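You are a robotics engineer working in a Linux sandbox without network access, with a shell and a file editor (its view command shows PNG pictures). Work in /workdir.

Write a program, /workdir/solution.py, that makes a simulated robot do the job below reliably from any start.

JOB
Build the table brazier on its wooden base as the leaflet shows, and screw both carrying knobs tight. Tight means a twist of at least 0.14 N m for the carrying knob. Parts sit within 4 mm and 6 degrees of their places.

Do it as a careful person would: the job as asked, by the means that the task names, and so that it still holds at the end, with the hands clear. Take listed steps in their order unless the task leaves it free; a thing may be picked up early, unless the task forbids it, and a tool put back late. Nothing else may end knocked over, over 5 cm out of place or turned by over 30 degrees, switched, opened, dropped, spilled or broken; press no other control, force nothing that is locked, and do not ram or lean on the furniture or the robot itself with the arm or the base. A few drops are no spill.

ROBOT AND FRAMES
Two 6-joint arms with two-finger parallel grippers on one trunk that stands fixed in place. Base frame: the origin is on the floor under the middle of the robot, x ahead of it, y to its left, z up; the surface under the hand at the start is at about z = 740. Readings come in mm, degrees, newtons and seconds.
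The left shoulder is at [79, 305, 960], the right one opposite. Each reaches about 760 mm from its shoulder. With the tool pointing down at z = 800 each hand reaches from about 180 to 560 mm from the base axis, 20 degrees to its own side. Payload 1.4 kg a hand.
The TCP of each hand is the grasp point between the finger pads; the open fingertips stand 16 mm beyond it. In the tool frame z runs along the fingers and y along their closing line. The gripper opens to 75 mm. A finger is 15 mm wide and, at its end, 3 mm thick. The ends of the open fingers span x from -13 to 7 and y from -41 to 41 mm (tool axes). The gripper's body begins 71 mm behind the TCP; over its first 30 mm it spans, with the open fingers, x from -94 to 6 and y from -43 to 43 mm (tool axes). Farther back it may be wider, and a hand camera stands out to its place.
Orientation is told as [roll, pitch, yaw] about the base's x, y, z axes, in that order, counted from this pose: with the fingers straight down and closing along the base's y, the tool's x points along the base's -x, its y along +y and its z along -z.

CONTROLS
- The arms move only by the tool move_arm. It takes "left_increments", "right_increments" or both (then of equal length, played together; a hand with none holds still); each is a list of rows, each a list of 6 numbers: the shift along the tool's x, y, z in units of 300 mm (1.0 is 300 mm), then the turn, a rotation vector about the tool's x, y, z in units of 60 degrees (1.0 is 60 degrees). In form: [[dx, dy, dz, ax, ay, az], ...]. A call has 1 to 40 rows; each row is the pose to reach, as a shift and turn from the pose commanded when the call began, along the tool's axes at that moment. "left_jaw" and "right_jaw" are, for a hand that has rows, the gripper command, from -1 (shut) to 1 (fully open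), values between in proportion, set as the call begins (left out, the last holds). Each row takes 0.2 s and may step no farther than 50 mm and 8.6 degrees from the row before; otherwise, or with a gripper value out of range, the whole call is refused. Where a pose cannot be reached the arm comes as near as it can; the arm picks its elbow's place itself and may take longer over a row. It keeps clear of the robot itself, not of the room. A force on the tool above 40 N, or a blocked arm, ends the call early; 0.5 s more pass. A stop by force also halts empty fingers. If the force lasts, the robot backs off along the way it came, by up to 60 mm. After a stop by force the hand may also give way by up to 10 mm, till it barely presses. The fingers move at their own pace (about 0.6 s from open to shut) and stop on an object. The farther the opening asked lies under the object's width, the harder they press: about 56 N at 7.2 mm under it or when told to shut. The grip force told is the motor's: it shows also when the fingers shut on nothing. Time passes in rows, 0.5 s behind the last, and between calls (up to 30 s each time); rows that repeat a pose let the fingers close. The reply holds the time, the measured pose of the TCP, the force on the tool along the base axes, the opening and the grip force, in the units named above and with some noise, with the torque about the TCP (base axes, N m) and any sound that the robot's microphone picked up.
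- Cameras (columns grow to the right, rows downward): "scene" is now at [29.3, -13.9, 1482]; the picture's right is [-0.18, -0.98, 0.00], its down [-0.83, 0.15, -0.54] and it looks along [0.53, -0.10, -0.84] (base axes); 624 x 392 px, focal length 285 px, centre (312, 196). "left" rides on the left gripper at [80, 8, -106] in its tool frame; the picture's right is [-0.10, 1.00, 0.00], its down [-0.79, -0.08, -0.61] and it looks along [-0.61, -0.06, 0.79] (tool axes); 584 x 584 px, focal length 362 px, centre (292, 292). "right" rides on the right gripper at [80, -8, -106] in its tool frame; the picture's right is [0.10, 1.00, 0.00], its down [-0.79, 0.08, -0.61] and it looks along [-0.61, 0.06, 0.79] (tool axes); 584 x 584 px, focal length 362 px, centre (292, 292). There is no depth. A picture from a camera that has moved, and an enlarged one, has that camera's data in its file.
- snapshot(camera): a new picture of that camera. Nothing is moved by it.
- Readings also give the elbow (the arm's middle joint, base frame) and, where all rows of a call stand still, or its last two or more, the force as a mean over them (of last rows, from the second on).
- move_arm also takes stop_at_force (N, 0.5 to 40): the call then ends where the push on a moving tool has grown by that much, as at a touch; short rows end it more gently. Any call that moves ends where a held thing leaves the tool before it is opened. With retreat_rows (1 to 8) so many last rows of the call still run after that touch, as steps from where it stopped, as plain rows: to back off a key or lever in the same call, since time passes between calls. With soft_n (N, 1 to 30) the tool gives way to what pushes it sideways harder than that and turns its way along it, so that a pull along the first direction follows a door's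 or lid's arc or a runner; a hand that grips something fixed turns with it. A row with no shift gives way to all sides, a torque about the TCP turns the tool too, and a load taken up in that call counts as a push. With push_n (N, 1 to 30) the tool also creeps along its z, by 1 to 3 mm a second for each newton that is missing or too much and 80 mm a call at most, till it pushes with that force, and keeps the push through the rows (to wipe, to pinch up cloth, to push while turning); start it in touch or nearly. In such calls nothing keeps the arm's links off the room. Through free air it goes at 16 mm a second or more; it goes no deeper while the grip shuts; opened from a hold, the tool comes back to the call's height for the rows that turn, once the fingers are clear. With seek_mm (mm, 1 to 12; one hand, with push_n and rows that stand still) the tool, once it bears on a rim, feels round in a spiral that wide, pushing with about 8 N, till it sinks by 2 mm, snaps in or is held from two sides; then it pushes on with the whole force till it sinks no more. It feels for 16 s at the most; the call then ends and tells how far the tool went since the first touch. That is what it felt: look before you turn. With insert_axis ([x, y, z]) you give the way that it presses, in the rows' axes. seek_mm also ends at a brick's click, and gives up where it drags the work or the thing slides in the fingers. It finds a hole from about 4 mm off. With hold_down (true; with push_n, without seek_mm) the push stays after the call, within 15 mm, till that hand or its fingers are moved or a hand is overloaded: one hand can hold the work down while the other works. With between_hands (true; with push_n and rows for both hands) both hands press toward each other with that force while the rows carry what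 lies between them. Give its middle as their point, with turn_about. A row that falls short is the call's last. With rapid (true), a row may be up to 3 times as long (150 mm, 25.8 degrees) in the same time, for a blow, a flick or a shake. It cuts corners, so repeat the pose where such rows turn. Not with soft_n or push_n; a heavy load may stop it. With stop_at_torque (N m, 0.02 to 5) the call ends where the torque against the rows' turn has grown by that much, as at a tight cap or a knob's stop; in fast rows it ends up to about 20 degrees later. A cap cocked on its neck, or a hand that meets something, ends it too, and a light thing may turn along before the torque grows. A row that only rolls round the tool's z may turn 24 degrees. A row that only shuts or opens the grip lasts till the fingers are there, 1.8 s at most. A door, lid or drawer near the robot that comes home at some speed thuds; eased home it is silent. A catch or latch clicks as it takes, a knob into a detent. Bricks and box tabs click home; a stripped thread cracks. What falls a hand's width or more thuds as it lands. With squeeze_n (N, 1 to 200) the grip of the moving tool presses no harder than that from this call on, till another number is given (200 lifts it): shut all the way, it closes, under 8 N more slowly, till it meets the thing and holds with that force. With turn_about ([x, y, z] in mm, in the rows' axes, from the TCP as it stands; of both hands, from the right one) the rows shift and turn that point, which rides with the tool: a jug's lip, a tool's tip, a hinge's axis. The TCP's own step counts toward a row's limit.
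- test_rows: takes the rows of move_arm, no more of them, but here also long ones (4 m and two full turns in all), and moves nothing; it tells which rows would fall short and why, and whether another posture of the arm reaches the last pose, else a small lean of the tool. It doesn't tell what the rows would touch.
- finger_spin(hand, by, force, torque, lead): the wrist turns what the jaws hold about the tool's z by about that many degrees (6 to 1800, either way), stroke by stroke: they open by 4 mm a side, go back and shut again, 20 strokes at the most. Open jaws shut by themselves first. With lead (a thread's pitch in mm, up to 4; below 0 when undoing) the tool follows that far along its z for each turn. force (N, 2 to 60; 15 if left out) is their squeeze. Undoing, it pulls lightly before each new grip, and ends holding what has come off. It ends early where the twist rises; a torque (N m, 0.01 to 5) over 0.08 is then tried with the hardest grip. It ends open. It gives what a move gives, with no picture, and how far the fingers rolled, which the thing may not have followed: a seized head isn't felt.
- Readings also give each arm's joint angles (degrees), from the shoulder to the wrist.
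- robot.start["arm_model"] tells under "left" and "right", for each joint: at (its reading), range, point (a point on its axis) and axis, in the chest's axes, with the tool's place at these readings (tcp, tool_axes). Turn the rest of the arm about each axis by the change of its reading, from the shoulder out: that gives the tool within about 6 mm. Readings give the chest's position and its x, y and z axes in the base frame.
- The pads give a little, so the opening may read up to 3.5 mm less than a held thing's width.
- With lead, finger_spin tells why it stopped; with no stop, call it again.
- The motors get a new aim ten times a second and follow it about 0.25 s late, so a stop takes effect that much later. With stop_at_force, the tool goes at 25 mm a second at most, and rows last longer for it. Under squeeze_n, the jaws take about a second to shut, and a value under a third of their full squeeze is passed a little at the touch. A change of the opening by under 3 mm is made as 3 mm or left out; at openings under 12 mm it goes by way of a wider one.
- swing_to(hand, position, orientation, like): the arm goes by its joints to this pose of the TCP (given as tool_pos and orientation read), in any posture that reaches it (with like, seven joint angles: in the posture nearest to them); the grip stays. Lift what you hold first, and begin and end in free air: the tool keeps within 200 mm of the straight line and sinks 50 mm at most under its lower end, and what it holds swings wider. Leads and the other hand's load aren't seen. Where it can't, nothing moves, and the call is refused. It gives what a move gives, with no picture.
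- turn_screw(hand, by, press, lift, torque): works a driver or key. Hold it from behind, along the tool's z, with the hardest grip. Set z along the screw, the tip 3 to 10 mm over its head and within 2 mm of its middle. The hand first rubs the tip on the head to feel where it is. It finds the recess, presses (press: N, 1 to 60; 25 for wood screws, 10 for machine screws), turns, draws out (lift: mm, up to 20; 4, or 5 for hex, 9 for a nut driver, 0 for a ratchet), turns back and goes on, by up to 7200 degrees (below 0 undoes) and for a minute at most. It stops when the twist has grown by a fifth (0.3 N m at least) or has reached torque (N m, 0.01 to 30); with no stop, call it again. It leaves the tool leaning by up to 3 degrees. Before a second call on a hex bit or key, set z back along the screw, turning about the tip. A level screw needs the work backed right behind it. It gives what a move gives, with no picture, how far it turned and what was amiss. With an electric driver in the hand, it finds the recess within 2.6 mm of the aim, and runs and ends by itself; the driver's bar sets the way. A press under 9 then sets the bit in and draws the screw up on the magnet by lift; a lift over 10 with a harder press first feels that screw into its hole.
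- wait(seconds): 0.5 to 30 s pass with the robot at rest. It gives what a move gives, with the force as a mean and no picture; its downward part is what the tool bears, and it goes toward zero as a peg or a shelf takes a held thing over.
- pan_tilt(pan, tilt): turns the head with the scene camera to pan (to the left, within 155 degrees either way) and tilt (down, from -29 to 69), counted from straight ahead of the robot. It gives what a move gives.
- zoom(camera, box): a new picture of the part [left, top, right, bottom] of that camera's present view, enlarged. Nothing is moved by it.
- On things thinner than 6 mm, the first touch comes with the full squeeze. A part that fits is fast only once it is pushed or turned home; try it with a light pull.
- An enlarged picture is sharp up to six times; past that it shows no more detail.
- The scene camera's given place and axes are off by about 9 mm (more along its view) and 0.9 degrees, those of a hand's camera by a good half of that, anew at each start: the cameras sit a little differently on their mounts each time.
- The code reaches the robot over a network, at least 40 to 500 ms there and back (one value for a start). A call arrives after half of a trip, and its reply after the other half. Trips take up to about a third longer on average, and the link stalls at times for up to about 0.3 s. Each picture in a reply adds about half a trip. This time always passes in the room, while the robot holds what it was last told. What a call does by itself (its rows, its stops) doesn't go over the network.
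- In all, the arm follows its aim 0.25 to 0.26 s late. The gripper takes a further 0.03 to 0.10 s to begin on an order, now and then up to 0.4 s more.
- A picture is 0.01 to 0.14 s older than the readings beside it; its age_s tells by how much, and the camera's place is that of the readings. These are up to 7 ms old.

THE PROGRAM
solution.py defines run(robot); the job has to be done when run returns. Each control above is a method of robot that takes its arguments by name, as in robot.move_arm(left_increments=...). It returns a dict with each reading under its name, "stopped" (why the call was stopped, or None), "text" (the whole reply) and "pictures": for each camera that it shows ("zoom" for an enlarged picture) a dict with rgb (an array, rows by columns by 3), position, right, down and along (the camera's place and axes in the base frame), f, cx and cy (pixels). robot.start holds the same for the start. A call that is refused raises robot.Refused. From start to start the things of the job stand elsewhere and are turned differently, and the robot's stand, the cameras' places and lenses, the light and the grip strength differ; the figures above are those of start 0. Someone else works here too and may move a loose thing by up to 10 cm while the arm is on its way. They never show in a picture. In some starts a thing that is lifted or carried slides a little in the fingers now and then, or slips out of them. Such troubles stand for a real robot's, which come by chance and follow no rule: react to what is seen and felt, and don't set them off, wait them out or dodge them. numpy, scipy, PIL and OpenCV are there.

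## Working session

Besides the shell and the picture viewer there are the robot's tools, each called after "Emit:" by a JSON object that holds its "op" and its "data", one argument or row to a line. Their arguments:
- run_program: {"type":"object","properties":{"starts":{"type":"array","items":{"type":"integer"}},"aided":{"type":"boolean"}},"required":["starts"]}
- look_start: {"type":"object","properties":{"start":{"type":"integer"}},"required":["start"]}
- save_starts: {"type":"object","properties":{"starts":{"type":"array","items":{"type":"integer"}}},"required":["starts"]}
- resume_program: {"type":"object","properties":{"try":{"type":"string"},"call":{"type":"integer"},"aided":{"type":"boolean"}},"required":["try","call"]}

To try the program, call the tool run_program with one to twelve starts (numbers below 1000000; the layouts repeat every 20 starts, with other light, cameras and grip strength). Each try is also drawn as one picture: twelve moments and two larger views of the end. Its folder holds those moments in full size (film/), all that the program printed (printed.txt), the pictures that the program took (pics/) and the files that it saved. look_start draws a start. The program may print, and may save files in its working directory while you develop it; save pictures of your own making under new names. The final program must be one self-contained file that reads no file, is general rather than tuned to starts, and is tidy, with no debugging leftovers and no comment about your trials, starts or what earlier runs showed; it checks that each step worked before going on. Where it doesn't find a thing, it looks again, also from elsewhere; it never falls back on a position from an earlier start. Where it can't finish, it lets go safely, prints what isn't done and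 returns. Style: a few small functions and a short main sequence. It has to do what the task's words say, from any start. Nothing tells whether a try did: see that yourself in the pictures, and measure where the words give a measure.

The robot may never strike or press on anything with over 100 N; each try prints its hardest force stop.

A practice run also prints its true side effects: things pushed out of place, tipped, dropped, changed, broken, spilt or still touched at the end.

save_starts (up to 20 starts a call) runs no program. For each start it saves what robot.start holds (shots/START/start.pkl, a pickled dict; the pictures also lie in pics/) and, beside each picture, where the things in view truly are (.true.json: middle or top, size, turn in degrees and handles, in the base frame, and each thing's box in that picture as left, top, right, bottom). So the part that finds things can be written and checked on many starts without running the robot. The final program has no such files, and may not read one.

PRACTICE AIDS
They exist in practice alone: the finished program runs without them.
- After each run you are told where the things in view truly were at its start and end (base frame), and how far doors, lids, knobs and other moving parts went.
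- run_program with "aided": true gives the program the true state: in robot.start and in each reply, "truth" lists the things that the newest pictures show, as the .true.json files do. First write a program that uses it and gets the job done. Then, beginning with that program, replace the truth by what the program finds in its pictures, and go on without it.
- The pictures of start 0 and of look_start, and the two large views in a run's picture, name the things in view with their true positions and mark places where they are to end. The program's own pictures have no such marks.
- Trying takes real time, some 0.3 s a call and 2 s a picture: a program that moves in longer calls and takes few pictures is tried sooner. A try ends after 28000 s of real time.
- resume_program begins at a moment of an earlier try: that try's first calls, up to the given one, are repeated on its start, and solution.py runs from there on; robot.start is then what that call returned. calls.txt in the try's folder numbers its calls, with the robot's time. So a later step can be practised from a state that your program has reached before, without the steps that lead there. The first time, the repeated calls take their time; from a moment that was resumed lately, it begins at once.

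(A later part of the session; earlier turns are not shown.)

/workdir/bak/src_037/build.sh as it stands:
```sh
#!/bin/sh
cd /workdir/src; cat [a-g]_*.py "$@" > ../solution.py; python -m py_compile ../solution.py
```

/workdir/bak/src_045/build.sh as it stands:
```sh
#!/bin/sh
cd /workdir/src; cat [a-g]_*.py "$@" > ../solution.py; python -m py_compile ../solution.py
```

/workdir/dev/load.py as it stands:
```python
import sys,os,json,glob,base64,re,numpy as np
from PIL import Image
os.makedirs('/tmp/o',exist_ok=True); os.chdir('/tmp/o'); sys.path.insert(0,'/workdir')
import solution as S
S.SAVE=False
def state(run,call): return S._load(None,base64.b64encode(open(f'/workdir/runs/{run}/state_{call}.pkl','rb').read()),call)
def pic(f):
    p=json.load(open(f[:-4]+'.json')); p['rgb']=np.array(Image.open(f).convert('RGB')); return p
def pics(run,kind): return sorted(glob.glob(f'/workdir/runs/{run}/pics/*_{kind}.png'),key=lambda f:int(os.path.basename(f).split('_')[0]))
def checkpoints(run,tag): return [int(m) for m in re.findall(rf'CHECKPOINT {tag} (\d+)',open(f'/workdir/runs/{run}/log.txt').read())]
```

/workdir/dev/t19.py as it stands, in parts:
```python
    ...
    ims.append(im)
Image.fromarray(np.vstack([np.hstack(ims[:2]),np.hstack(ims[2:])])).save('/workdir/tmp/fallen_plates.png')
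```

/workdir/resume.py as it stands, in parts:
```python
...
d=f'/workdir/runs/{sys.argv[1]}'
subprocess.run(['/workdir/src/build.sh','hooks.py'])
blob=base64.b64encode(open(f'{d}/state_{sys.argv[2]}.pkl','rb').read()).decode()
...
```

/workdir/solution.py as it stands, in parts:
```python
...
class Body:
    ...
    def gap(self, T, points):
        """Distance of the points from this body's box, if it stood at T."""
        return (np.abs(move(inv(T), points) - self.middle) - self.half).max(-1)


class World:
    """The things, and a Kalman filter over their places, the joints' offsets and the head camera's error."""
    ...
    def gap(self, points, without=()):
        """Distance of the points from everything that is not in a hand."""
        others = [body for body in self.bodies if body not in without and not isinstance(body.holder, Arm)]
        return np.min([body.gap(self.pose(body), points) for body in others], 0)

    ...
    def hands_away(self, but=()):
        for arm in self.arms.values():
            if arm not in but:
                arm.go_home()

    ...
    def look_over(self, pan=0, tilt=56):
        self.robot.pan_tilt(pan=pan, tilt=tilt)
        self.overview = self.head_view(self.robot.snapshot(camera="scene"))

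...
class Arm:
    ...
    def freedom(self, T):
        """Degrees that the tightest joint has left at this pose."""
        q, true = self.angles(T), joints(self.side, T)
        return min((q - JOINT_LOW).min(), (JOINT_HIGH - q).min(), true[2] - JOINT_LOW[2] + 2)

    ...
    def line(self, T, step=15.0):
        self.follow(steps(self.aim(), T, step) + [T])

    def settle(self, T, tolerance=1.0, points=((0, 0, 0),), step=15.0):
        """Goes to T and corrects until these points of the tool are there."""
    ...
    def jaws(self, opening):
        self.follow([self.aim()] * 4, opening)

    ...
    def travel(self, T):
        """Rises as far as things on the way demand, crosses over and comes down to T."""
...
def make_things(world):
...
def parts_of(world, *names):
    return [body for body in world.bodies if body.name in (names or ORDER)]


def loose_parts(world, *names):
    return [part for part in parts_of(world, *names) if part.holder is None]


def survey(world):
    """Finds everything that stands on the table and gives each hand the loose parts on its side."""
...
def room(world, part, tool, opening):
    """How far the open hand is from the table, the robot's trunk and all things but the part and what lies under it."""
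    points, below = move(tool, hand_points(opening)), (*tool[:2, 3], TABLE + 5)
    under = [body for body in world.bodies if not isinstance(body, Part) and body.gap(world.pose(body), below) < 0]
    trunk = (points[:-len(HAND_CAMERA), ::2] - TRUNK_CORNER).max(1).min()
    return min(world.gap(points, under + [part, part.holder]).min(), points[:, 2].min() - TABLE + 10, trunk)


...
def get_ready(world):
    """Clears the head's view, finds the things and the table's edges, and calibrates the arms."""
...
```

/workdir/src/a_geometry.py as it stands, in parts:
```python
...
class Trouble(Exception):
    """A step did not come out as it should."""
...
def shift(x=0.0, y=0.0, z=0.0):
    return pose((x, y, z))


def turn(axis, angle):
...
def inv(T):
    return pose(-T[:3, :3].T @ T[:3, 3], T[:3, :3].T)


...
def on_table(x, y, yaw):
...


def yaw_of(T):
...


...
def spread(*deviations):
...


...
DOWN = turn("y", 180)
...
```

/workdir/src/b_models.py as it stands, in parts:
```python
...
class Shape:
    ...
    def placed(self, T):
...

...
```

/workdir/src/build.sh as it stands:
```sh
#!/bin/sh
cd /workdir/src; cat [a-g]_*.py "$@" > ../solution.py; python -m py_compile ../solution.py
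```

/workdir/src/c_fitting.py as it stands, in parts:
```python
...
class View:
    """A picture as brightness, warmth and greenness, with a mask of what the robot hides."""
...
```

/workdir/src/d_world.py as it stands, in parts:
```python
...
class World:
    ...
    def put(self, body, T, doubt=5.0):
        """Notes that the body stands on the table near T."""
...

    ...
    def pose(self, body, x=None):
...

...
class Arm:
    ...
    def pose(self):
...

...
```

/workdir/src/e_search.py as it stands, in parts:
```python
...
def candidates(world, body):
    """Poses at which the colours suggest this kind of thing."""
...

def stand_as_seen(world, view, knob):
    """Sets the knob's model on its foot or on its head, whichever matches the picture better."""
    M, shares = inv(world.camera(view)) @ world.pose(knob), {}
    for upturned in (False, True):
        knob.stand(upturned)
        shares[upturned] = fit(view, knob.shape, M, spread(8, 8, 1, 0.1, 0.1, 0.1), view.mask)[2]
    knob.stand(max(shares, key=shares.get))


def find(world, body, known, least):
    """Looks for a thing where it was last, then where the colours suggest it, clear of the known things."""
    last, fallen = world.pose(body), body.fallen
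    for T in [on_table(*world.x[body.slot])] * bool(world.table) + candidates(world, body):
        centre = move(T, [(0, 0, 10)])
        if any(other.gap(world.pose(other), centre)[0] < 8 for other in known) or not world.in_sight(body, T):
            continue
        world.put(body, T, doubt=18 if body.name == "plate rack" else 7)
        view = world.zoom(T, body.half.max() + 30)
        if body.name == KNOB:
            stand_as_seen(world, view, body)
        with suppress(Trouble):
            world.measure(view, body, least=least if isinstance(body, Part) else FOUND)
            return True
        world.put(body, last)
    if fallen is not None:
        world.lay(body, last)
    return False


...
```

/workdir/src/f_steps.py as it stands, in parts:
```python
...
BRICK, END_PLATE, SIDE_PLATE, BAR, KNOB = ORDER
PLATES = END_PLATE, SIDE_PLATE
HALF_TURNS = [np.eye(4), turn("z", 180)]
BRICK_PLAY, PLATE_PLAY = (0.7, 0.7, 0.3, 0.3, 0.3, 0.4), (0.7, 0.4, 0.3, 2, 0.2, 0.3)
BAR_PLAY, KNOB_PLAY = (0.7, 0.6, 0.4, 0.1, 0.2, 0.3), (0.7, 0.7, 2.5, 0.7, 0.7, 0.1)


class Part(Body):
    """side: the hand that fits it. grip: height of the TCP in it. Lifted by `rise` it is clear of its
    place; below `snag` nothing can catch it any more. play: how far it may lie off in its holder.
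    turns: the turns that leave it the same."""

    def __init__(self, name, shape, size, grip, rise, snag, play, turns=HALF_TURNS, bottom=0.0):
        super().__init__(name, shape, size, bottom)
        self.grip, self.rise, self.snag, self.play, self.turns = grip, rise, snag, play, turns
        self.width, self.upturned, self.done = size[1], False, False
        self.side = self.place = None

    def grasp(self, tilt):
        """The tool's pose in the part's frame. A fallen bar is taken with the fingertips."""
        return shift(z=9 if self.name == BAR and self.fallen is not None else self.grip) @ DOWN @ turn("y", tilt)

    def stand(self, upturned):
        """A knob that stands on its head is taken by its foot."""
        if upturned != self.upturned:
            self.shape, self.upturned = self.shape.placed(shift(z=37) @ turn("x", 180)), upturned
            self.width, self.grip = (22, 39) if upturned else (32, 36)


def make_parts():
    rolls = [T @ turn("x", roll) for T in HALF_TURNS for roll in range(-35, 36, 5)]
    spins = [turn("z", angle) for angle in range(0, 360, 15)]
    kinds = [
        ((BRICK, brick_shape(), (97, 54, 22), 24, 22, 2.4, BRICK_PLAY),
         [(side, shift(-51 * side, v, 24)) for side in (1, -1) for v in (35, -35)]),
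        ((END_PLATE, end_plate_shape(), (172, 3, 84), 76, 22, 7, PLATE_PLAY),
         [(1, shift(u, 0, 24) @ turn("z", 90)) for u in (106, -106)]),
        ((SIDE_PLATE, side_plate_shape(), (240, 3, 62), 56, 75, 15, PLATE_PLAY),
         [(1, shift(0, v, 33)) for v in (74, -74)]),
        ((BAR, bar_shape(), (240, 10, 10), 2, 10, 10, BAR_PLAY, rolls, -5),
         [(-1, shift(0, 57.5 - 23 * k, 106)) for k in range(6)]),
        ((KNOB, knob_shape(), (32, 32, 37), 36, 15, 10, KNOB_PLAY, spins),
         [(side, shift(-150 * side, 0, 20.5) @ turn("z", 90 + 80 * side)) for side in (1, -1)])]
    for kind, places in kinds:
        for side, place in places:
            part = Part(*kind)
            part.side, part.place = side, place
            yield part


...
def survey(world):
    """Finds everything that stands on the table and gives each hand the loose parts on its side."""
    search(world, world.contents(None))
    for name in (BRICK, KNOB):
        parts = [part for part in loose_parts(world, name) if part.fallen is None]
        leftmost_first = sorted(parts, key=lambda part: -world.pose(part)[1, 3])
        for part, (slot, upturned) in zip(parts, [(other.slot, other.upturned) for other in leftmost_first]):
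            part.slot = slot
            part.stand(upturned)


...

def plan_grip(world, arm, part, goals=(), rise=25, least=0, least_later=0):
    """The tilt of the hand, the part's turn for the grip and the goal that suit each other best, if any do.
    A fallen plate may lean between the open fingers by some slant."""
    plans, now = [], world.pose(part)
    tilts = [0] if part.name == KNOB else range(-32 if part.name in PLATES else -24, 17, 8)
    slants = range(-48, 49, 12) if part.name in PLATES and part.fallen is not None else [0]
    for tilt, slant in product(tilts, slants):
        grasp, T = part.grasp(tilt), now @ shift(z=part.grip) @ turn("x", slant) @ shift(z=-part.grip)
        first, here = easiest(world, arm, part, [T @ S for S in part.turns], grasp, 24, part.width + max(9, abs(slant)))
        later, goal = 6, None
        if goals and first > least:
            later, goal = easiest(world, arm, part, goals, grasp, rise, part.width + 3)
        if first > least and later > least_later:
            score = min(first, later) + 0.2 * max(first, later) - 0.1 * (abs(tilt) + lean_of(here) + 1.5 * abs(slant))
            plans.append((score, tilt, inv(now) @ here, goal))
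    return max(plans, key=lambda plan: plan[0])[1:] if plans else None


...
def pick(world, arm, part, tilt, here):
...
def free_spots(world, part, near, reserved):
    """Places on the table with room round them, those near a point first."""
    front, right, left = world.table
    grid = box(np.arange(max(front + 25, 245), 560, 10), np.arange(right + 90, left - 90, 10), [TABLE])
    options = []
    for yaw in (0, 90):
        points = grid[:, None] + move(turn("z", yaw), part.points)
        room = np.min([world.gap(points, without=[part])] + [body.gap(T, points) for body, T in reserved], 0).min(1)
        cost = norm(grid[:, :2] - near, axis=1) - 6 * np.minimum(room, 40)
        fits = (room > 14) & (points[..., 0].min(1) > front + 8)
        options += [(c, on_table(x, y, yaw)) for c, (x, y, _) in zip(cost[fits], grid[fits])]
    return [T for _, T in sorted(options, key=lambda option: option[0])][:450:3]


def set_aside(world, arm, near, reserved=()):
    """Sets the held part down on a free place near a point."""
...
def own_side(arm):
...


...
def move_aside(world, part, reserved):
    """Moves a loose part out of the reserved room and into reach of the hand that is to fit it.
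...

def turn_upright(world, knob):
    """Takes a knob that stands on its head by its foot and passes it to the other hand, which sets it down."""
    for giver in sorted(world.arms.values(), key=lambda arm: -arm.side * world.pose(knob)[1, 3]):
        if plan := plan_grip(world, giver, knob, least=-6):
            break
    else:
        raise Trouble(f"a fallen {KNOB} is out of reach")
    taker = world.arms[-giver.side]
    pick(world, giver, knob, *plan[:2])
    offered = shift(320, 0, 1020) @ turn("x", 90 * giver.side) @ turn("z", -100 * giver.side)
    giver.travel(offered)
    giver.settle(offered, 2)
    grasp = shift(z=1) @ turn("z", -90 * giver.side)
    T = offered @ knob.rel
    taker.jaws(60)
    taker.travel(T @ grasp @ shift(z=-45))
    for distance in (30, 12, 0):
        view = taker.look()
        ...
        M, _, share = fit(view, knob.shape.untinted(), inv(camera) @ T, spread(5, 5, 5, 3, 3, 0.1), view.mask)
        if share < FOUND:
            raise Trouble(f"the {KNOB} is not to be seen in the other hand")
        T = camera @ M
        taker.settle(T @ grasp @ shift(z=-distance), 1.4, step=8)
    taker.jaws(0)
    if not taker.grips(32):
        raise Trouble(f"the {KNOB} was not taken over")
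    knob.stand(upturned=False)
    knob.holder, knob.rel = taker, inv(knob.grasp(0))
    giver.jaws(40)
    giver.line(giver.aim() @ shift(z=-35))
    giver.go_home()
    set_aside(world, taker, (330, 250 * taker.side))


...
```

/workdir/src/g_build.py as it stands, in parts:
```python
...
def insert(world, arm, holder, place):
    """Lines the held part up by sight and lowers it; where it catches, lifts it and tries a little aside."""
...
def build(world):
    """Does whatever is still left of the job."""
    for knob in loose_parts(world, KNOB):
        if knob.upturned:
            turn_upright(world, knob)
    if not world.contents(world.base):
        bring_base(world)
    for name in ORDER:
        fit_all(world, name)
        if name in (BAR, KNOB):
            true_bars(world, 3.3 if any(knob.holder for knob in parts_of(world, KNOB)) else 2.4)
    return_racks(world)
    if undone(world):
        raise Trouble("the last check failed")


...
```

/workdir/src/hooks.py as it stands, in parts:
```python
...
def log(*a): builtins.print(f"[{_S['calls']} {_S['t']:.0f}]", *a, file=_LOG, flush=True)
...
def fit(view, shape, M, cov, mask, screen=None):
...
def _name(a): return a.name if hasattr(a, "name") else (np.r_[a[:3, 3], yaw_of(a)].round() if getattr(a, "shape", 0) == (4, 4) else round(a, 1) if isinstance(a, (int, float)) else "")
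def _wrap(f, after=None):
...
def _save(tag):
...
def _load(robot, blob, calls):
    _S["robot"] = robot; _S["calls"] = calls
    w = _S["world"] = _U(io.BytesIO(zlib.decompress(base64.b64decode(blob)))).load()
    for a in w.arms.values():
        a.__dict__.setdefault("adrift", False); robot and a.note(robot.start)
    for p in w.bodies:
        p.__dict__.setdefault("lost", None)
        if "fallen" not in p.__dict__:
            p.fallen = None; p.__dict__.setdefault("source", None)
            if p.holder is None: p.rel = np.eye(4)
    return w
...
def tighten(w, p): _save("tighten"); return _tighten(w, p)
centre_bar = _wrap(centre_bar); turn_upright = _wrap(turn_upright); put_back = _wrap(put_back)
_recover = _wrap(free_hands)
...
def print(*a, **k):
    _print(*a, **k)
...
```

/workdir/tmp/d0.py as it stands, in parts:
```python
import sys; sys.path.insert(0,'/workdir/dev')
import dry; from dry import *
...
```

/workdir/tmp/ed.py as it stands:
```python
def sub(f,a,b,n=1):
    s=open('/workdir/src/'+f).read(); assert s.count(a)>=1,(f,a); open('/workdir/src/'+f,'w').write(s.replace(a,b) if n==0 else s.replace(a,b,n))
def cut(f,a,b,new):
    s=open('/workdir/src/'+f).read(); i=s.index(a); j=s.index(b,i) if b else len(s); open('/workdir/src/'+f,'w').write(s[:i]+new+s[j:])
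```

```bash
cd /workdir && cat > tmp/e1.py <<'EOF'
import sys; sys.path.insert(0,'/workdir/tmp')
from ed import *
sub('f_steps.py','''BAR_PLAY, KNOB_PLAY = (0.7, 0.6, 0.4, 0.1, 0.2, 0.3), (0.7, 0.7, 2.5, 0.7, 0.7, 0.1)
''','''BAR_PLAY, KNOB_PLAY = (0.7, 0.6, 0.4, 0.1, 0.2, 0.3), (0.7, 0.7, 2.5, 0.7, 0.7, 0.1)
SPINS = [turn("z", angle) for angle in range(0, 360, 15)]
STANCES = {"foot": np.eye(4), "head": shift(z=37) @ turn("x", 180), "side": shift(-29, 0, 10.7) @ turn("y", 76.6)}
''')
cut('f_steps.py','class Part(Body):','def make_parts','''class Part(Body):
    """side: the hand that fits it. grip: height of the TCP in it. Lifted by `rise` it is clear of its
    place; below `snag` nothing can catch it any more. play: how far it may lie off in its holder.
    turns: the turns that leave it the same. tilts: those of the hand that may grip it."""

    def __init__(self, name, shape, size, grip, rise, snag, play, turns=HALF_TURNS, bottom=0.0):
        super().__init__(name, shape, size, bottom)
        self.grip, self.rise, self.snag, self.play, self.turns = grip, rise, snag, play, turns
        self.tilts = [0] if name == KNOB else range(-32 if name in PLATES else -24, 17, 8)
        self.width, self.stance, self.done = size[1], "foot", False
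        self.side = self.place = None

    def grasp(self, tilt):
        """The tool's pose in the part's frame. A fallen bar is taken with the fingertips; over a knob
        that lies on its side the hand leans toward the knob's head."""
        height = 9 if self.name == BAR and self.fallen is not None else self.grip
        return shift(z=height) @ HALF_TURNS[self.stance == "side" and tilt < 0] @ DOWN @ turn("y", tilt)

    def stand(self, stance):
        """Sets a knob's model on its foot, head or side. On its head it is taken by its foot."""
        if stance != self.stance:
            self.shape, self.stance = self.shape.placed(STANCES[stance] @ inv(STANCES[self.stance])), stance
            self.width, self.grip = {"foot": (32, 36), "head": (22, 39), "side": (32, 22)}[stance]
            self.turns, self.tilts = (SPINS[:1], (-18, -4, 4, 18)) if stance == "side" else (SPINS, [0])


''')
sub('f_steps.py','''    spins = [turn("z", angle) for angle in range(0, 360, 15)]
''','')
sub('f_steps.py','KNOB_PLAY, spins)','KNOB_PLAY, SPINS)')
sub('f_steps.py','''        for part, (slot, upturned) in zip(parts, [(other.slot, other.upturned) for other in leftmost_first]):
            part.slot = slot
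            part.stand(upturned)''','''        for part, (slot, stance) in zip(parts, [(other.slot, other.stance) for other in leftmost_first]):
            part.slot = slot
            part.stand(stance)''')
sub('f_steps.py','''rise=25, least=0, least_later=0):''','''rise=25, least=0, least_later=0, tilts=None):''')
sub('f_steps.py','''    tilts = [0] if part.name == KNOB else range(-32 if part.name in PLATES else -24, 17, 8)
''','')
sub('f_steps.py','in product(tilts, slants):','in product(tilts or part.tilts, slants):')
sub('f_steps.py','    for yaw in (0, 90):','    for yaw in (180, 90):')
cut('f_steps.py','def turn_upright','    offered =','''def nearer_first(world, part):
    return sorted(world.arms.values(), key=lambda arm: -arm.side * world.pose(part)[1, 3])


def tip_upright(world, knob):
    """Takes a knob that lies on its side with a slanting hand, which then stands it on its foot.
    Where the hand has no room for that slant, the knob is laid down elsewhere first."""
    cramped = []
    for _ in range(4):
        for arm in nearer_first(world, knob):
            if plan := plan_grip(world, arm, knob, least=-2, tilts=(34, -42)):
                pick(world, arm, knob, *plan[:2])
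                knob.stand("foot")
                knob.rel = knob.rel @ STANCES["side"]
                return set_aside(world, arm, own_side(arm))
        cramped.append((knob, world.pose(knob)))
        move_aside(world, knob, cramped)
    raise Trouble(f"there is no room to stand a {KNOB} up")


def turn_upright(world, knob):
    """Takes a knob that stands on its head by its foot and passes it to the other hand, which sets it down."""
    for giver in nearer_first(world, knob):
        if plan := plan_grip(world, giver, knob, least=-6):
            break
    else:
        raise Trouble(f"a fallen {KNOB} is out of reach")
    taker = world.arms[-giver.side]
    pick(world, giver, knob, *plan[:2])
''')
sub('f_steps.py','knob.stand(upturned=False)','knob.stand("foot")')
sub('g_build.py','''        if knob.upturned:
            turn_upright(world, knob)
''','''        if knob.stance == "head":
            turn_upright(world, knob)
        elif knob.stance == "side":
            tip_upright(world, knob)
''')
cut('e_search.py','def stand_as_seen','def find(','''def stand_as_seen(world, view, knob):
    """Sets the knob's model on its foot, head or side, whichever matches the picture best."""
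    camera, T, fits = world.camera(view), world.pose(knob), []
    lying = [("side", T @ S @ shift(x=9), spread(6, 6, 1, 0.1, 0.1, 12)) for S in SPINS[::2]]
    for stance, guess, cov in [(stance, T, spread(8, 8, 1, 0.1, 0.1, 0.1)) for stance in ("foot", "head")] + lying:
        knob.stand(stance)
        M, _, share = fit(view, knob.shape, inv(camera) @ guess, cov, view.mask)
        fits.append((share, stance, camera @ M))
    _, stance, T = max(fits, key=lambda result: result[0])
    knob.stand(stance)
    world.put(knob, T)
    return fits


''')
sub('hooks.py','centre_bar = _wrap(centre_bar);','tip_upright = _wrap(tip_upright); stand_as_seen = _wrap(stand_as_seen, lambda r, w, v, k: [k.stance, _name(w.pose(k)), r and [round(max(f[0] for f in r if f[1] == s), 2) for s in STANCES]])\ncentre_bar = _wrap(centre_bar);')
sub('hooks.py','''        p.__dict__.setdefault("lost", None)
''','''        p.__dict__.setdefault("lost", None)
        if isinstance(p, Part) and "stance" not in p.__dict__:
            p.stance = "foot"; p.tilts = [0] if p.name == KNOB else range(-32 if p.name in PLATES else -24, 17, 8)
''')
EOF
python tmp/e1.py && src/build.sh hooks.py && ls runs | tail -40 | tr '\n' ' '; ls dev; nproc
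```

```text
037_start56 037_start63 037_start71 037_start72 037_start73 037_start74 037_start75 037_start77 037_start78 037_start79 037_start80 037_start81 038_start41 038_start42 038_start43 038_start46 038_start47 038_start49 038_start52 038_start53 038_start54 038_start58 039_start41 040_start58 041_start41 042_start42 043_start41 044_start43 045_start100 045_start101 045_start116 045_start119 045_start82 045_start84 045_start85 045_start86 045_start87 045_start88 045_start89 045_start90 barerr.py
bundle.py
cal.pkl
dry.py
dryshow.py
e1.py
e2.py
e3.py
e4.py
e5.py
exp.py
fing.pkl
fit.py
inhand.py
kin.py
layouts.pkl
layouts.py
load.py
models.py
off.py
reseat.py
shares.py
stats.py
t1.py
t10.py
t11.py
t12.py
t13.py
t14.py
t15.py
t16.py
t17.py
t18.py
t19.py
t2.py
t3.py
t4.py
t5.py
t6.py
t7.py
t8.py
t9.py
vis.py
zoomof.py
2
```

```bash
cd /workdir && cat > dev/stance.py <<'EOF'
import sys; sys.path.insert(0,'/workdir/dev')
from load import *
import cv2, time
class W:
    def camera(s,v): return v.told
    def pose(s,b): return s.T
    def put(s,b,T): s.T=T
def test(f):
    v=S.View(pic(f)); w=W()
    r=v.told[:3,:3]@np.r_[(np.array([312,196])-v.centre)/v.f,1]; p=v.told[:3,3]+r*(740-v.told[2,3])/r[2]
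    w.T=S.on_table(p[0],p[1],0); k=[p for p in S.make_parts()][-1]
    t=time.process_time(); fits=S.stand_as_seen(w,v,k)
    sh=[max(x[0] for x in fits if x[1]==s) for s in S.STANCES]
    print(f.split('runs/')[1], p[:2].round(), k.stance, np.round(sh,2).tolist(), round(S.yaw_of(w.T)), f"{time.process_time()-t:.1f}s", flush=True)
    return v.rgb[96:296,212:412]
num=lambda f:int(os.path.basename(f).split('_')[0])
ims=[]
for a in sys.argv[1:]:
    if a.endswith('.png'): ims.append(test('/workdir/runs/'+a)); continue
    for run in sorted(glob.glob('/workdir/runs/'+a)):
        run=os.path.basename(run); z=[f for f in pics(run,'zoom') if num(f)<45]
        for f in z[-2:]: ims.append(test(f))
while len(ims)%8: ims.append(ims[0]*0)
Image.fromarray(np.vstack([np.hstack(ims[i:i+8]) for i in range(0,len(ims),8)])).save('/workdir/tmp/stance.png')
EOF
python dev/stance.py '045_*' '037_*' 045_start116/pics/748_zoom.png 045_start116/pics/76{7,8}_zoom.png 045_start116/pics/77{1,2,3}_zoom.png
```

```text
045_start100/pics/032_zoom.png [ 443. -241.] foot [0.64, 0.34, 0.41] 0 3.6s
045_start100/pics/033_zoom.png [ 434. -150.] foot [0.64, 0.34, 0.39] 0 3.8s
045_start101/pics/032_zoom.png [395. 205.] foot [0.65, 0.35, 0.4] 0 3.7s
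045_start101/pics/033_zoom.png [288. -80.] foot [0.63, 0.35, 0.31] 0 3.5s
045_start116/pics/032_zoom.png [ 246. -265.] foot [0.65, 0.35, 0.3] 0 3.5s
045_start116/pics/033_zoom.png [323.  -1.] foot [0.65, 0.38, 0.31] 0 3.6s
045_start119/pics/033_zoom.png [392. -71.] foot [0.57, 0.38, 0.31] 0 3.7s
045_start119/pics/034_zoom.png [296. -64.] foot [0.58, 0.4, 0.33] 0 3.7s
045_start82/pics/033_zoom.png [ 294. -257.] foot [0.64, 0.36, 0.32] 0 3.7s
045_start82/pics/034_zoom.png [339.  99.] foot [0.65, 0.35, 0.31] 0 3.6s
045_start84/pics/032_zoom.png [379. 147.] foot [0.64, 0.35, 0.35] 0 3.6s
045_start84/pics/033_zoom.png [367. -85.] foot [0.64, 0.35, 0.33] 0 3.6s
045_start85/pics/033_zoom.png [830. 675.] side [0.2, 0.22, 0.22] 136 3.6s
045_start85/pics/034_zoom.png [317. 139.] foot [0.57, 0.4, 0.35] 0 3.8s
045_start86/pics/032_zoom.png [ 414. -207.] foot [0.64, 0.34, 0.41] 0 3.6s
045_start86/pics/033_zoom.png [311. 126.] foot [0.64, 0.34, 0.37] 0 3.6s
045_start87/pics/034_zoom.png [ 332. -341.] foot [0.65, 0.32, 0.4] 0 3.5s
045_start87/pics/035_zoom.png [ 335. -125.] foot [0.66, 0.3, 0.37] 0 3.7s
045_start88/pics/034_zoom.png [663. 662.] side [0.15, 0.17, 0.22] -148 3.5s
045_start88/pics/035_zoom.png [241.  23.] foot [0.7, 0.42, 0.32] 0 3.5s
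045_start89/pics/032_zoom.png [449. 251.] foot [0.63, 0.29, 0.4] 0 3.4s
045_start89/pics/033_zoom.png [305. 100.] foot [0.62, 0.3, 0.31] 0 3.5s
045_start90/pics/032_zoom.png [ 358. -128.] foot [0.59, 0.27, 0.33] 0 3.6s
045_start90/pics/033_zoom.png [314. 156.] foot [0.56, 0.26, 0.3] 0 3.7s
037_start56/pics/032_zoom.png [ 238. -250.] foot [0.64, 0.3, 0.32] 0 4.1s
037_start56/pics/033_zoom.png [320.  15.] foot [0.65, 0.33, 0.35] 0 3.7s
037_start63/pics/033_zoom.png [669. 709.] head [0.21, 0.22, 0.22] 0 3.6s
037_start63/pics/034_zoom.png [229.  31.] foot [0.5, 0.29, 0.25] 0 3.5s
037_start71/pics/033_zoom.png [ 401. -181.] foot [0.63, 0.36, 0.37] 0 3.9s
037_start71/pics/034_zoom.png [274. -68.] foot [0.63, 0.35, 0.3] 0 3.9s
037_start72/pics/033_zoom.png [371. -97.] foot [0.63, 0.37, 0.31] 0 4.0s
037_start72/pics/034_zoom.png [347. -40.] foot [0.64, 0.38, 0.31] 0 3.8s
037_start73/pics/032_zoom.png [347. 274.] foot [0.65, 0.33, 0.37] 0 3.7s
037_start73/pics/033_zoom.png [327. -19.] foot [0.64, 0.31, 0.33] 0 3.6s
037_start74/pics/032_zoom.png [403. 378.] foot [0.64, 0.32, 0.44] 0 3.7s
037_start74/pics/033_zoom.png [ 293. -152.] foot [0.64, 0.32, 0.37] 0 4.0s
037_start75/pics/033_zoom.png [329. 167.] foot [0.65, 0.32, 0.31] 0 3.6s
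037_start75/pics/034_zoom.png [306.  31.] foot [0.65, 0.35, 0.33] 0 3.5s
037_start77/pics/032_zoom.png [312. 185.] foot [0.63, 0.36, 0.33] 0 3.6s
037_start77/pics/033_zoom.png [383.   5.] foot [0.64, 0.37, 0.32] 0 3.7s
037_start78/pics/033_zoom.png [ 322. -167.] foot [0.6, 0.28, 0.32] 0 3.6s
037_start78/pics/034_zoom.png [266. 206.] foot [0.61, 0.26, 0.32] 0 3.6s
037_start79/pics/033_zoom.png [294. -57.] foot [0.66, 0.38, 0.31] 0 3.7s
037_start79/pics/034_zoom.png [392. -67.] foot [0.67, 0.37, 0.36] 0 3.7s
037_start80/pics/032_zoom.png [ 417. -242.] foot [0.63, 0.37, 0.42] 0 3.6s
037_start80/pics/033_zoom.png [ 406. -152.] foot [0.63, 0.36, 0.39] 0 3.8s
037_start81/pics/032_zoom.png [420. 196.] foot [0.65, 0.37, 0.38] 0 3.7s
037_start81/pics/033_zoom.png [310. -85.] foot [0.64, 0.32, 0.32] 0 3.7s
045_start116/pics/748_zoom.png [407.  29.] side [0.23, 0.24, 0.38] 5 3.7s
045_start116/pics/767_zoom.png [ 816. -502.] side [0.22, 0.2, 0.29] -151 3.6s
045_start116/pics/768_zoom.png [739. 616.] head [0.18, 0.23, 0.2] 0 3.6s
045_start116/pics/771_zoom.png [309. 281.] side [0.21, 0.22, 0.67] -12 3.6s
045_start116/pics/772_zoom.png [ 810. -483.] side [0.25, 0.21, 0.26] 110 3.6s
045_start116/pics/773_zoom.png [ 753. -438.] head [0.15, 0.23, 0.19] 0 3.7s
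```

```bash
cd /workdir && python dev/stance.py 045_start116/pics/76{3,4,5,6}_zoom.png && cat > tmp/c1.py <<'EOF'
import sys; sys.path.insert(0,'/workdir/dev')
from load import *
class W:
    def camera(s,v): return v.told
for f in ('759','770','775','780','786'):
    w=W(); w.overview=S.View(pic(f'/workdir/runs/045_start116/pics/{f}_scene.png'))
    k=[p for p in S.make_parts()][-1]
    print(f,[T[:2,3].round().tolist() for T in S.candidates(w,k)])
EOF
python tmp/c1.py
```

```text
045_start116/pics/763_zoom.png [374. 271.] head [0.02, 0.07, 0.03] 0 3.4s
045_start116/pics/764_zoom.png [ 246. -265.] foot [0.65, 0.33, 0.29] 0 3.6s
045_start116/pics/765_zoom.png [308. 278.] side [0.18, 0.21, 0.66] -12 3.7s
045_start116/pics/766_zoom.png [ 746. -438.] head [0.15, 0.25, 0.25] 0 3.6s
759 [[247.0, -267.0], [307.0, 276.0], [520.0, 618.0], [451.0, -126.0], [745.0, -438.0], [262.0, 618.0], [736.0, 615.0], [289.0, -111.0]]
770 [[247.0, -264.0], [310.0, 279.0], [817.0, -504.0], [454.0, -126.0], [457.0, 651.0], [751.0, -438.0], [295.0, -132.0], [175.0, -171.0]]
775 [[244.0, -267.0], [304.0, 276.0], [172.0, 156.0], [448.0, -129.0], [745.0, -435.0], [433.0, 180.0], [289.0, -114.0], [277.0, 150.0]]
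780 [[244.0, -264.0], [304.0, 276.0], [448.0, -126.0], [514.0, 618.0], [742.0, -438.0], [646.0, 648.0], [733.0, 615.0], [256.0, 615.0]]
786 [[247.0, -267.0], [310.0, 276.0], [454.0, -129.0], [751.0, -438.0], [535.0, 618.0], [265.0, 618.0], [445.0, 660.0], [817.0, -513.0]]
```

```bash
cd /workdir && cat > tmp/tip.py <<'EOF'

MAXREC = 99
def right_all(w):
    for knob in loose_parts(w, KNOB):
        if knob.stance == "head": turn_upright(w, knob)
        elif knob.stance == "side": tip_upright(w, knob)
def show(w):
    w.hands_away(); w.look_over()
    for t in _S["truth"]:
        if "knob" in t["name"]: log("TRUE", t["name"], t["centre"], t.get("yaw"), t.get("tilt"))
def _run(robot):
    w = World(robot); make_things(w); get_ready(w)
    rng = np.random.default_rng(int(abs(robot.start["left_tool_pos"][0]) * 10))
    for n in range(5):
        knob = parts_of(w, KNOB)[n % 2]
        try:
            arm = next(a for a in nearer_first(w, knob) if plan_grip(w, a, knob, least=-4))
            pick(w, arm, knob, *plan_grip(w, arm, knob, least=-4)[:2])
            for _ in range(3000):
                spot = on_table(rng.uniform(max(w.table[0] + 60, 270), 440), arm.side * rng.uniform(0, 430), rng.uniform(0, 360))
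                T = spot @ shift(z=12) @ turn("y", rng.choice([-36, 32])) @ knob.grasp(0)
                if w.gap(spot[None, :3, 3] + (0, 0, 10))[0] > 35 and arm.freedom(T) > 3 and arm.freedom(shift(z=25) @ T) > 3 and room(w, knob, T, 45) > 8: break
            arm.travel(shift(z=25) @ T); arm.settle(T, 3); arm.jaws(60); arm.line(shift(z=40) @ T)
            w.put(knob, spot); log("DROPPED", n, _name(spot))
        except (Trouble, StopIteration) as e: log("SETBACK before", e)
        for k in range(3):
            try:
                _save("trial"); _recover(w); show(w); survey(w); right_all(w); show(w); log("RECOVERED", k); break
            except Trouble as e: log("SETBACK", e)
        else: return
EOF
src/build.sh hooks.py && cat tmp/tip.py >> solution.py
```

```text
(no output)
```

Emit:
{"op": "run_program", "data": {
  "starts": [116,41,43,52],
  "aided": true
}}

```text
start 116: the program ran to its end; ended at 457 s after 214 calls; force stops 0; side effects: none; picture: runs/046_start116/film.png
truly, at the start (base frame, mm): brazier base middle [492.0, -30.0, 763.0], turned -92.0 degrees; firebrick middle [335.0, 360.0, 751.0], turned -163.0 degrees; firebrick middle [318.0, 191.0, 751.0], turned 54.0 degrees; firebrick middle [313.0, -146.0, 751.0], turned -166.0 degrees; firebrick middle [339.0, -405.0, 751.0], turned 43.0 degrees; notched end plate middle [478.0, 280.0, 792.0], turned -67.0 degrees; side plate middle [563.0, 315.0, 781.0], turned -67.0 degrees; notched end plate middle [520.0, 298.0, 792.0], turned -67.0 degrees; side plate middle [605.0, 333.0, 781.0], turned -67.0 degrees; grill bar middle [483.0, -360.0, 767.0], turned -105.0 degrees; grill bar middle [522.0, -371.0, 767.0], turned -105.0 degrees; grill bar middle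 [560.0, -381.0, 767.0], turned -105.0 degrees; grill bar middle [599.0, -391.0, 767.0], turned -105.0 degrees; grill bar middle [638.0, -402.0, 767.0], turned -105.0 degrees; grill bar middle [676.0, -412.0, 767.0], turned -105.0 degrees; carrying knob middle [327.0, 3.0, 758.0], turned -109.0 degrees
truly, at the end (base frame, mm): brazier base middle [492.0, -30.0, 763.0], turned -92.0 degrees; firebrick middle [335.0, 360.0, 751.0], turned -163.0 degrees; firebrick middle [318.0, 191.0, 751.0], turned 54.0 degrees; firebrick middle [313.0, -146.0, 751.0], turned -166.0 degrees; firebrick middle [339.0, -405.0, 751.0], turned 43.0 degrees; notched end plate middle [478.0, 280.0, 792.0], turned -67.0 degrees; side plate middle [563.0, 315.0, 781.0], turned -67.0 degrees; notched end plate middle [520.0, 298.0, 792.0], turned -67.0 degrees; side plate middle [605.0, 333.0, 781.0], turned -67.0 degrees; grill bar middle [483.0, -360.0, 767.0], turned -105.0 degrees; grill bar middle [522.0, -371.0, 767.0], turned -105.0 degrees; grill bar middle [560.0, -381.0, 767.0], turned -105.0 degrees; grill bar middle [599.0, -391.0, 767.0], turned -105.0 degrees; grill bar middle [638.0, -402.0, 767.0], turned -105.0 degrees; grill bar middle [676.0, -412.0, 767.0], turned -105.0 degrees; carrying knob middle [323.0, 451.0, 758.0], turned 96.0 degrees

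start 41: the program ran to its end; ended at 718 s after 341 calls; force stops 0; side effects: none; picture: runs/046_start41/film.png
truly, at the start (base frame, mm): brazier base middle [509.0, -9.0, 763.0], turned -82.0 degrees; firebrick middle [372.0, 427.0, 751.0], turned -2.0 degrees; firebrick middle [268.0, 80.0, 751.0], turned -87.0 degrees; firebrick middle [282.0, -238.0, 751.0], turned -174.0 degrees; firebrick middle [326.0, -401.0, 751.0], turned 58.0 degrees; notched end plate middle [511.0, 388.0, 792.0], turned -122.0 degrees; side plate middle [589.0, 340.0, 781.0], turned -122.0 degrees; notched end plate middle [550.0, 364.0, 792.0], turned -122.0 degrees; side plate middle [628.0, 315.0, 781.0], turned -122.0 degrees; grill bar middle [446.0, -364.0, 767.0], turned -96.0 degrees; grill bar middle [486.0, -368.0, 767.0], turned -96.0 degrees; grill bar middle [525.0, -373.0, 767.0], turned -96.0 degrees; grill bar middle [565.0, -377.0, 767.0], turned -96.0 degrees; grill bar middle [605.0, -382.0, 767.0], turned -96.0 degrees; grill bar middle [645.0, -386.0, 767.0], turned -96.0 degrees; carrying knob middle [411.0, 224.0, 758.0], turned -101.0 degrees
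truly, at the end (base frame, mm): brazier base middle [509.0, -9.0, 763.0], turned -82.0 degrees; firebrick middle [372.0, 427.0, 751.0], turned -2.0 degrees; firebrick middle [268.0, 80.0, 751.0], turned -87.0 degrees; firebrick middle [282.0, -238.0, 751.0], turned -174.0 degrees; firebrick middle [326.0, -401.0, 751.0], turned 58.0 degrees; notched end plate middle [511.0, 388.0, 792.0], turned -122.0 degrees; side plate middle [589.0, 340.0, 781.0], turned -122.0 degrees; notched end plate middle [550.0, 364.0, 792.0], turned -122.0 degrees; side plate middle [628.0, 315.0, 781.0], turned -122.0 degrees; grill bar middle [446.0, -364.0, 767.0], turned -96.0 degrees; grill bar middle [486.0, -368.0, 767.0], turned -96.0 degrees; grill bar middle [525.0, -373.0, 767.0], turned -96.0 degrees; grill bar middle [565.0, -377.0, 767.0], turned -96.0 degrees; grill bar middle [605.0, -382.0, 767.0], turned -96.0 degrees; grill bar middle [645.0, -386.0, 767.0], turned -96.0 degrees; carrying knob middle [339.0, 335.0, 758.0], turned 31.0 degrees

start 43: the program ran to its end; ended at 252 s after 140 calls; force stops 0; side effects: grill knob0 is still touched; picture: runs/046_start43/film.png
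truly, at the start (base frame, mm): brazier base middle [506.0, 21.0, 763.0], turned 87.0 degrees; firebrick middle [370.0, 364.0, 751.0], turned 82.0 degrees; firebrick middle [324.0, 119.0, 751.0], turned -21.0 degrees; firebrick middle [281.0, -90.0, 751.0], turned -104.0 degrees; firebrick middle [282.0, -271.0, 751.0], turned -104.0 degrees; notched end plate middle [465.0, 397.0, 792.0], turned -110.0 degrees; side plate middle [551.0, 366.0, 781.0], turned -110.0 degrees; notched end plate middle [508.0, 381.0, 792.0], turned -110.0 degrees; side plate middle [595.0, 351.0, 781.0], turned -110.0 degrees; grill bar middle [361.0, -318.0, 767.0], turned -84.0 degrees; grill bar middle [401.0, -314.0, 767.0], turned -84.0 degrees; grill bar middle [441.0, -310.0, 767.0], turned -84.0 degrees; grill bar middle [481.0, -305.0, 767.0], turned -84.0 degrees; grill bar middle [520.0, -301.0, 767.0], turned -84.0 degrees; grill bar middle [560.0, -297.0, 767.0], turned -84.0 degrees; carrying knob middle [313.0, 39.0, 758.0], turned -179.0 degrees
truly, at the end (base frame, mm): brazier base middle [506.0, 21.0, 763.0], turned 87.0 degrees; firebrick middle [370.0, 364.0, 751.0], turned 82.0 degrees; firebrick middle [324.0, 119.0, 751.0], turned -21.0 degrees; firebrick middle [281.0, -90.0, 751.0], turned -104.0 degrees; firebrick middle [282.0, -271.0, 751.0], turned -104.0 degrees; notched end plate middle [465.0, 397.0, 792.0], turned -110.0 degrees; side plate middle [551.0, 366.0, 781.0], turned -110.0 degrees; notched end plate middle [508.0, 381.0, 792.0], turned -110.0 degrees; side plate middle [595.0, 351.0, 781.0], turned -110.0 degrees; grill bar middle [361.0, -318.0, 767.0], turned -84.0 degrees; grill bar middle [401.0, -314.0, 767.0], turned -84.0 degrees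; grill bar middle [441.0, -310.0, 767.0], turned -84.0 degrees; grill bar middle [481.0, -305.0, 767.0], turned -84.0 degrees; grill bar middle [520.0, -301.0, 767.0], turned -84.0 degrees; grill bar middle [560.0, -297.0, 767.0], turned -84.0 degrees; carrying knob middle [286.0, 326.0, 807.0], turned 38.0 degrees

start 52: the program ran to its end; ended at 743 s after 364 calls; force stops 0; side effects: none; picture: runs/046_start52/film.png
truly, at the start (base frame, mm): brazier base middle [519.0, -24.0, 763.0], turned -91.0 degrees; firebrick middle [335.0, 277.0, 751.0], turned 107.0 degrees; firebrick middle [328.0, 116.0, 751.0], turned -120.0 degrees; firebrick middle [315.0, -229.0, 751.0], turned 110.0 degrees; firebrick middle [363.0, -403.0, 751.0], turned -51.0 degrees; notched end plate middle [475.0, 358.0, 792.0], turned -111.0 degrees; side plate middle [561.0, 326.0, 781.0], turned -111.0 degrees; notched end plate middle [518.0, 342.0, 792.0], turned -111.0 degrees; side plate middle [604.0, 310.0, 781.0], turned -111.0 degrees; grill bar middle [459.0, -368.0, 767.0], turned -83.0 degrees; grill bar middle [499.0, -363.0, 767.0], turned -83.0 degrees; grill bar middle [538.0, -358.0, 767.0], turned -83.0 degrees; grill bar middle [578.0, -353.0, 767.0], turned -83.0 degrees; grill bar middle [618.0, -348.0, 767.0], turned -83.0 degrees; grill bar middle [658.0, -343.0, 767.0], turned -83.0 degrees; carrying knob middle [349.0, -47.0, 758.0], turned 32.0 degrees
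truly, at the end (base frame, mm): brazier base middle [519.0, -24.0, 763.0], turned -91.0 degrees; firebrick middle [335.0, 277.0, 751.0], turned 107.0 degrees; firebrick middle [328.0, 116.0, 751.0], turned -120.0 degrees; firebrick middle [315.0, -229.0, 751.0], turned 110.0 degrees; firebrick middle [363.0, -403.0, 751.0], turned -51.0 degrees; notched end plate middle [475.0, 358.0, 792.0], turned -111.0 degrees; side plate middle [561.0, 326.0, 781.0], turned -111.0 degrees; notched end plate middle [518.0, 342.0, 792.0], turned -111.0 degrees; side plate middle [604.0, 310.0, 781.0], turned -111.0 degrees; grill bar middle [459.0, -368.0, 767.0], turned -83.0 degrees; grill bar middle [499.0, -363.0, 767.0], turned -83.0 degrees; grill bar middle [538.0, -358.0, 767.0], turned -83.0 degrees; grill bar middle [578.0, -353.0, 767.0], turned -83.0 degrees; grill bar middle [618.0, -348.0, 767.0], turned -83.0 degrees; grill bar middle [658.0, -343.0, 767.0], turned -83.0 degrees; carrying knob middle [310.0, -121.0, 758.0], turned 57.0 degrees
```

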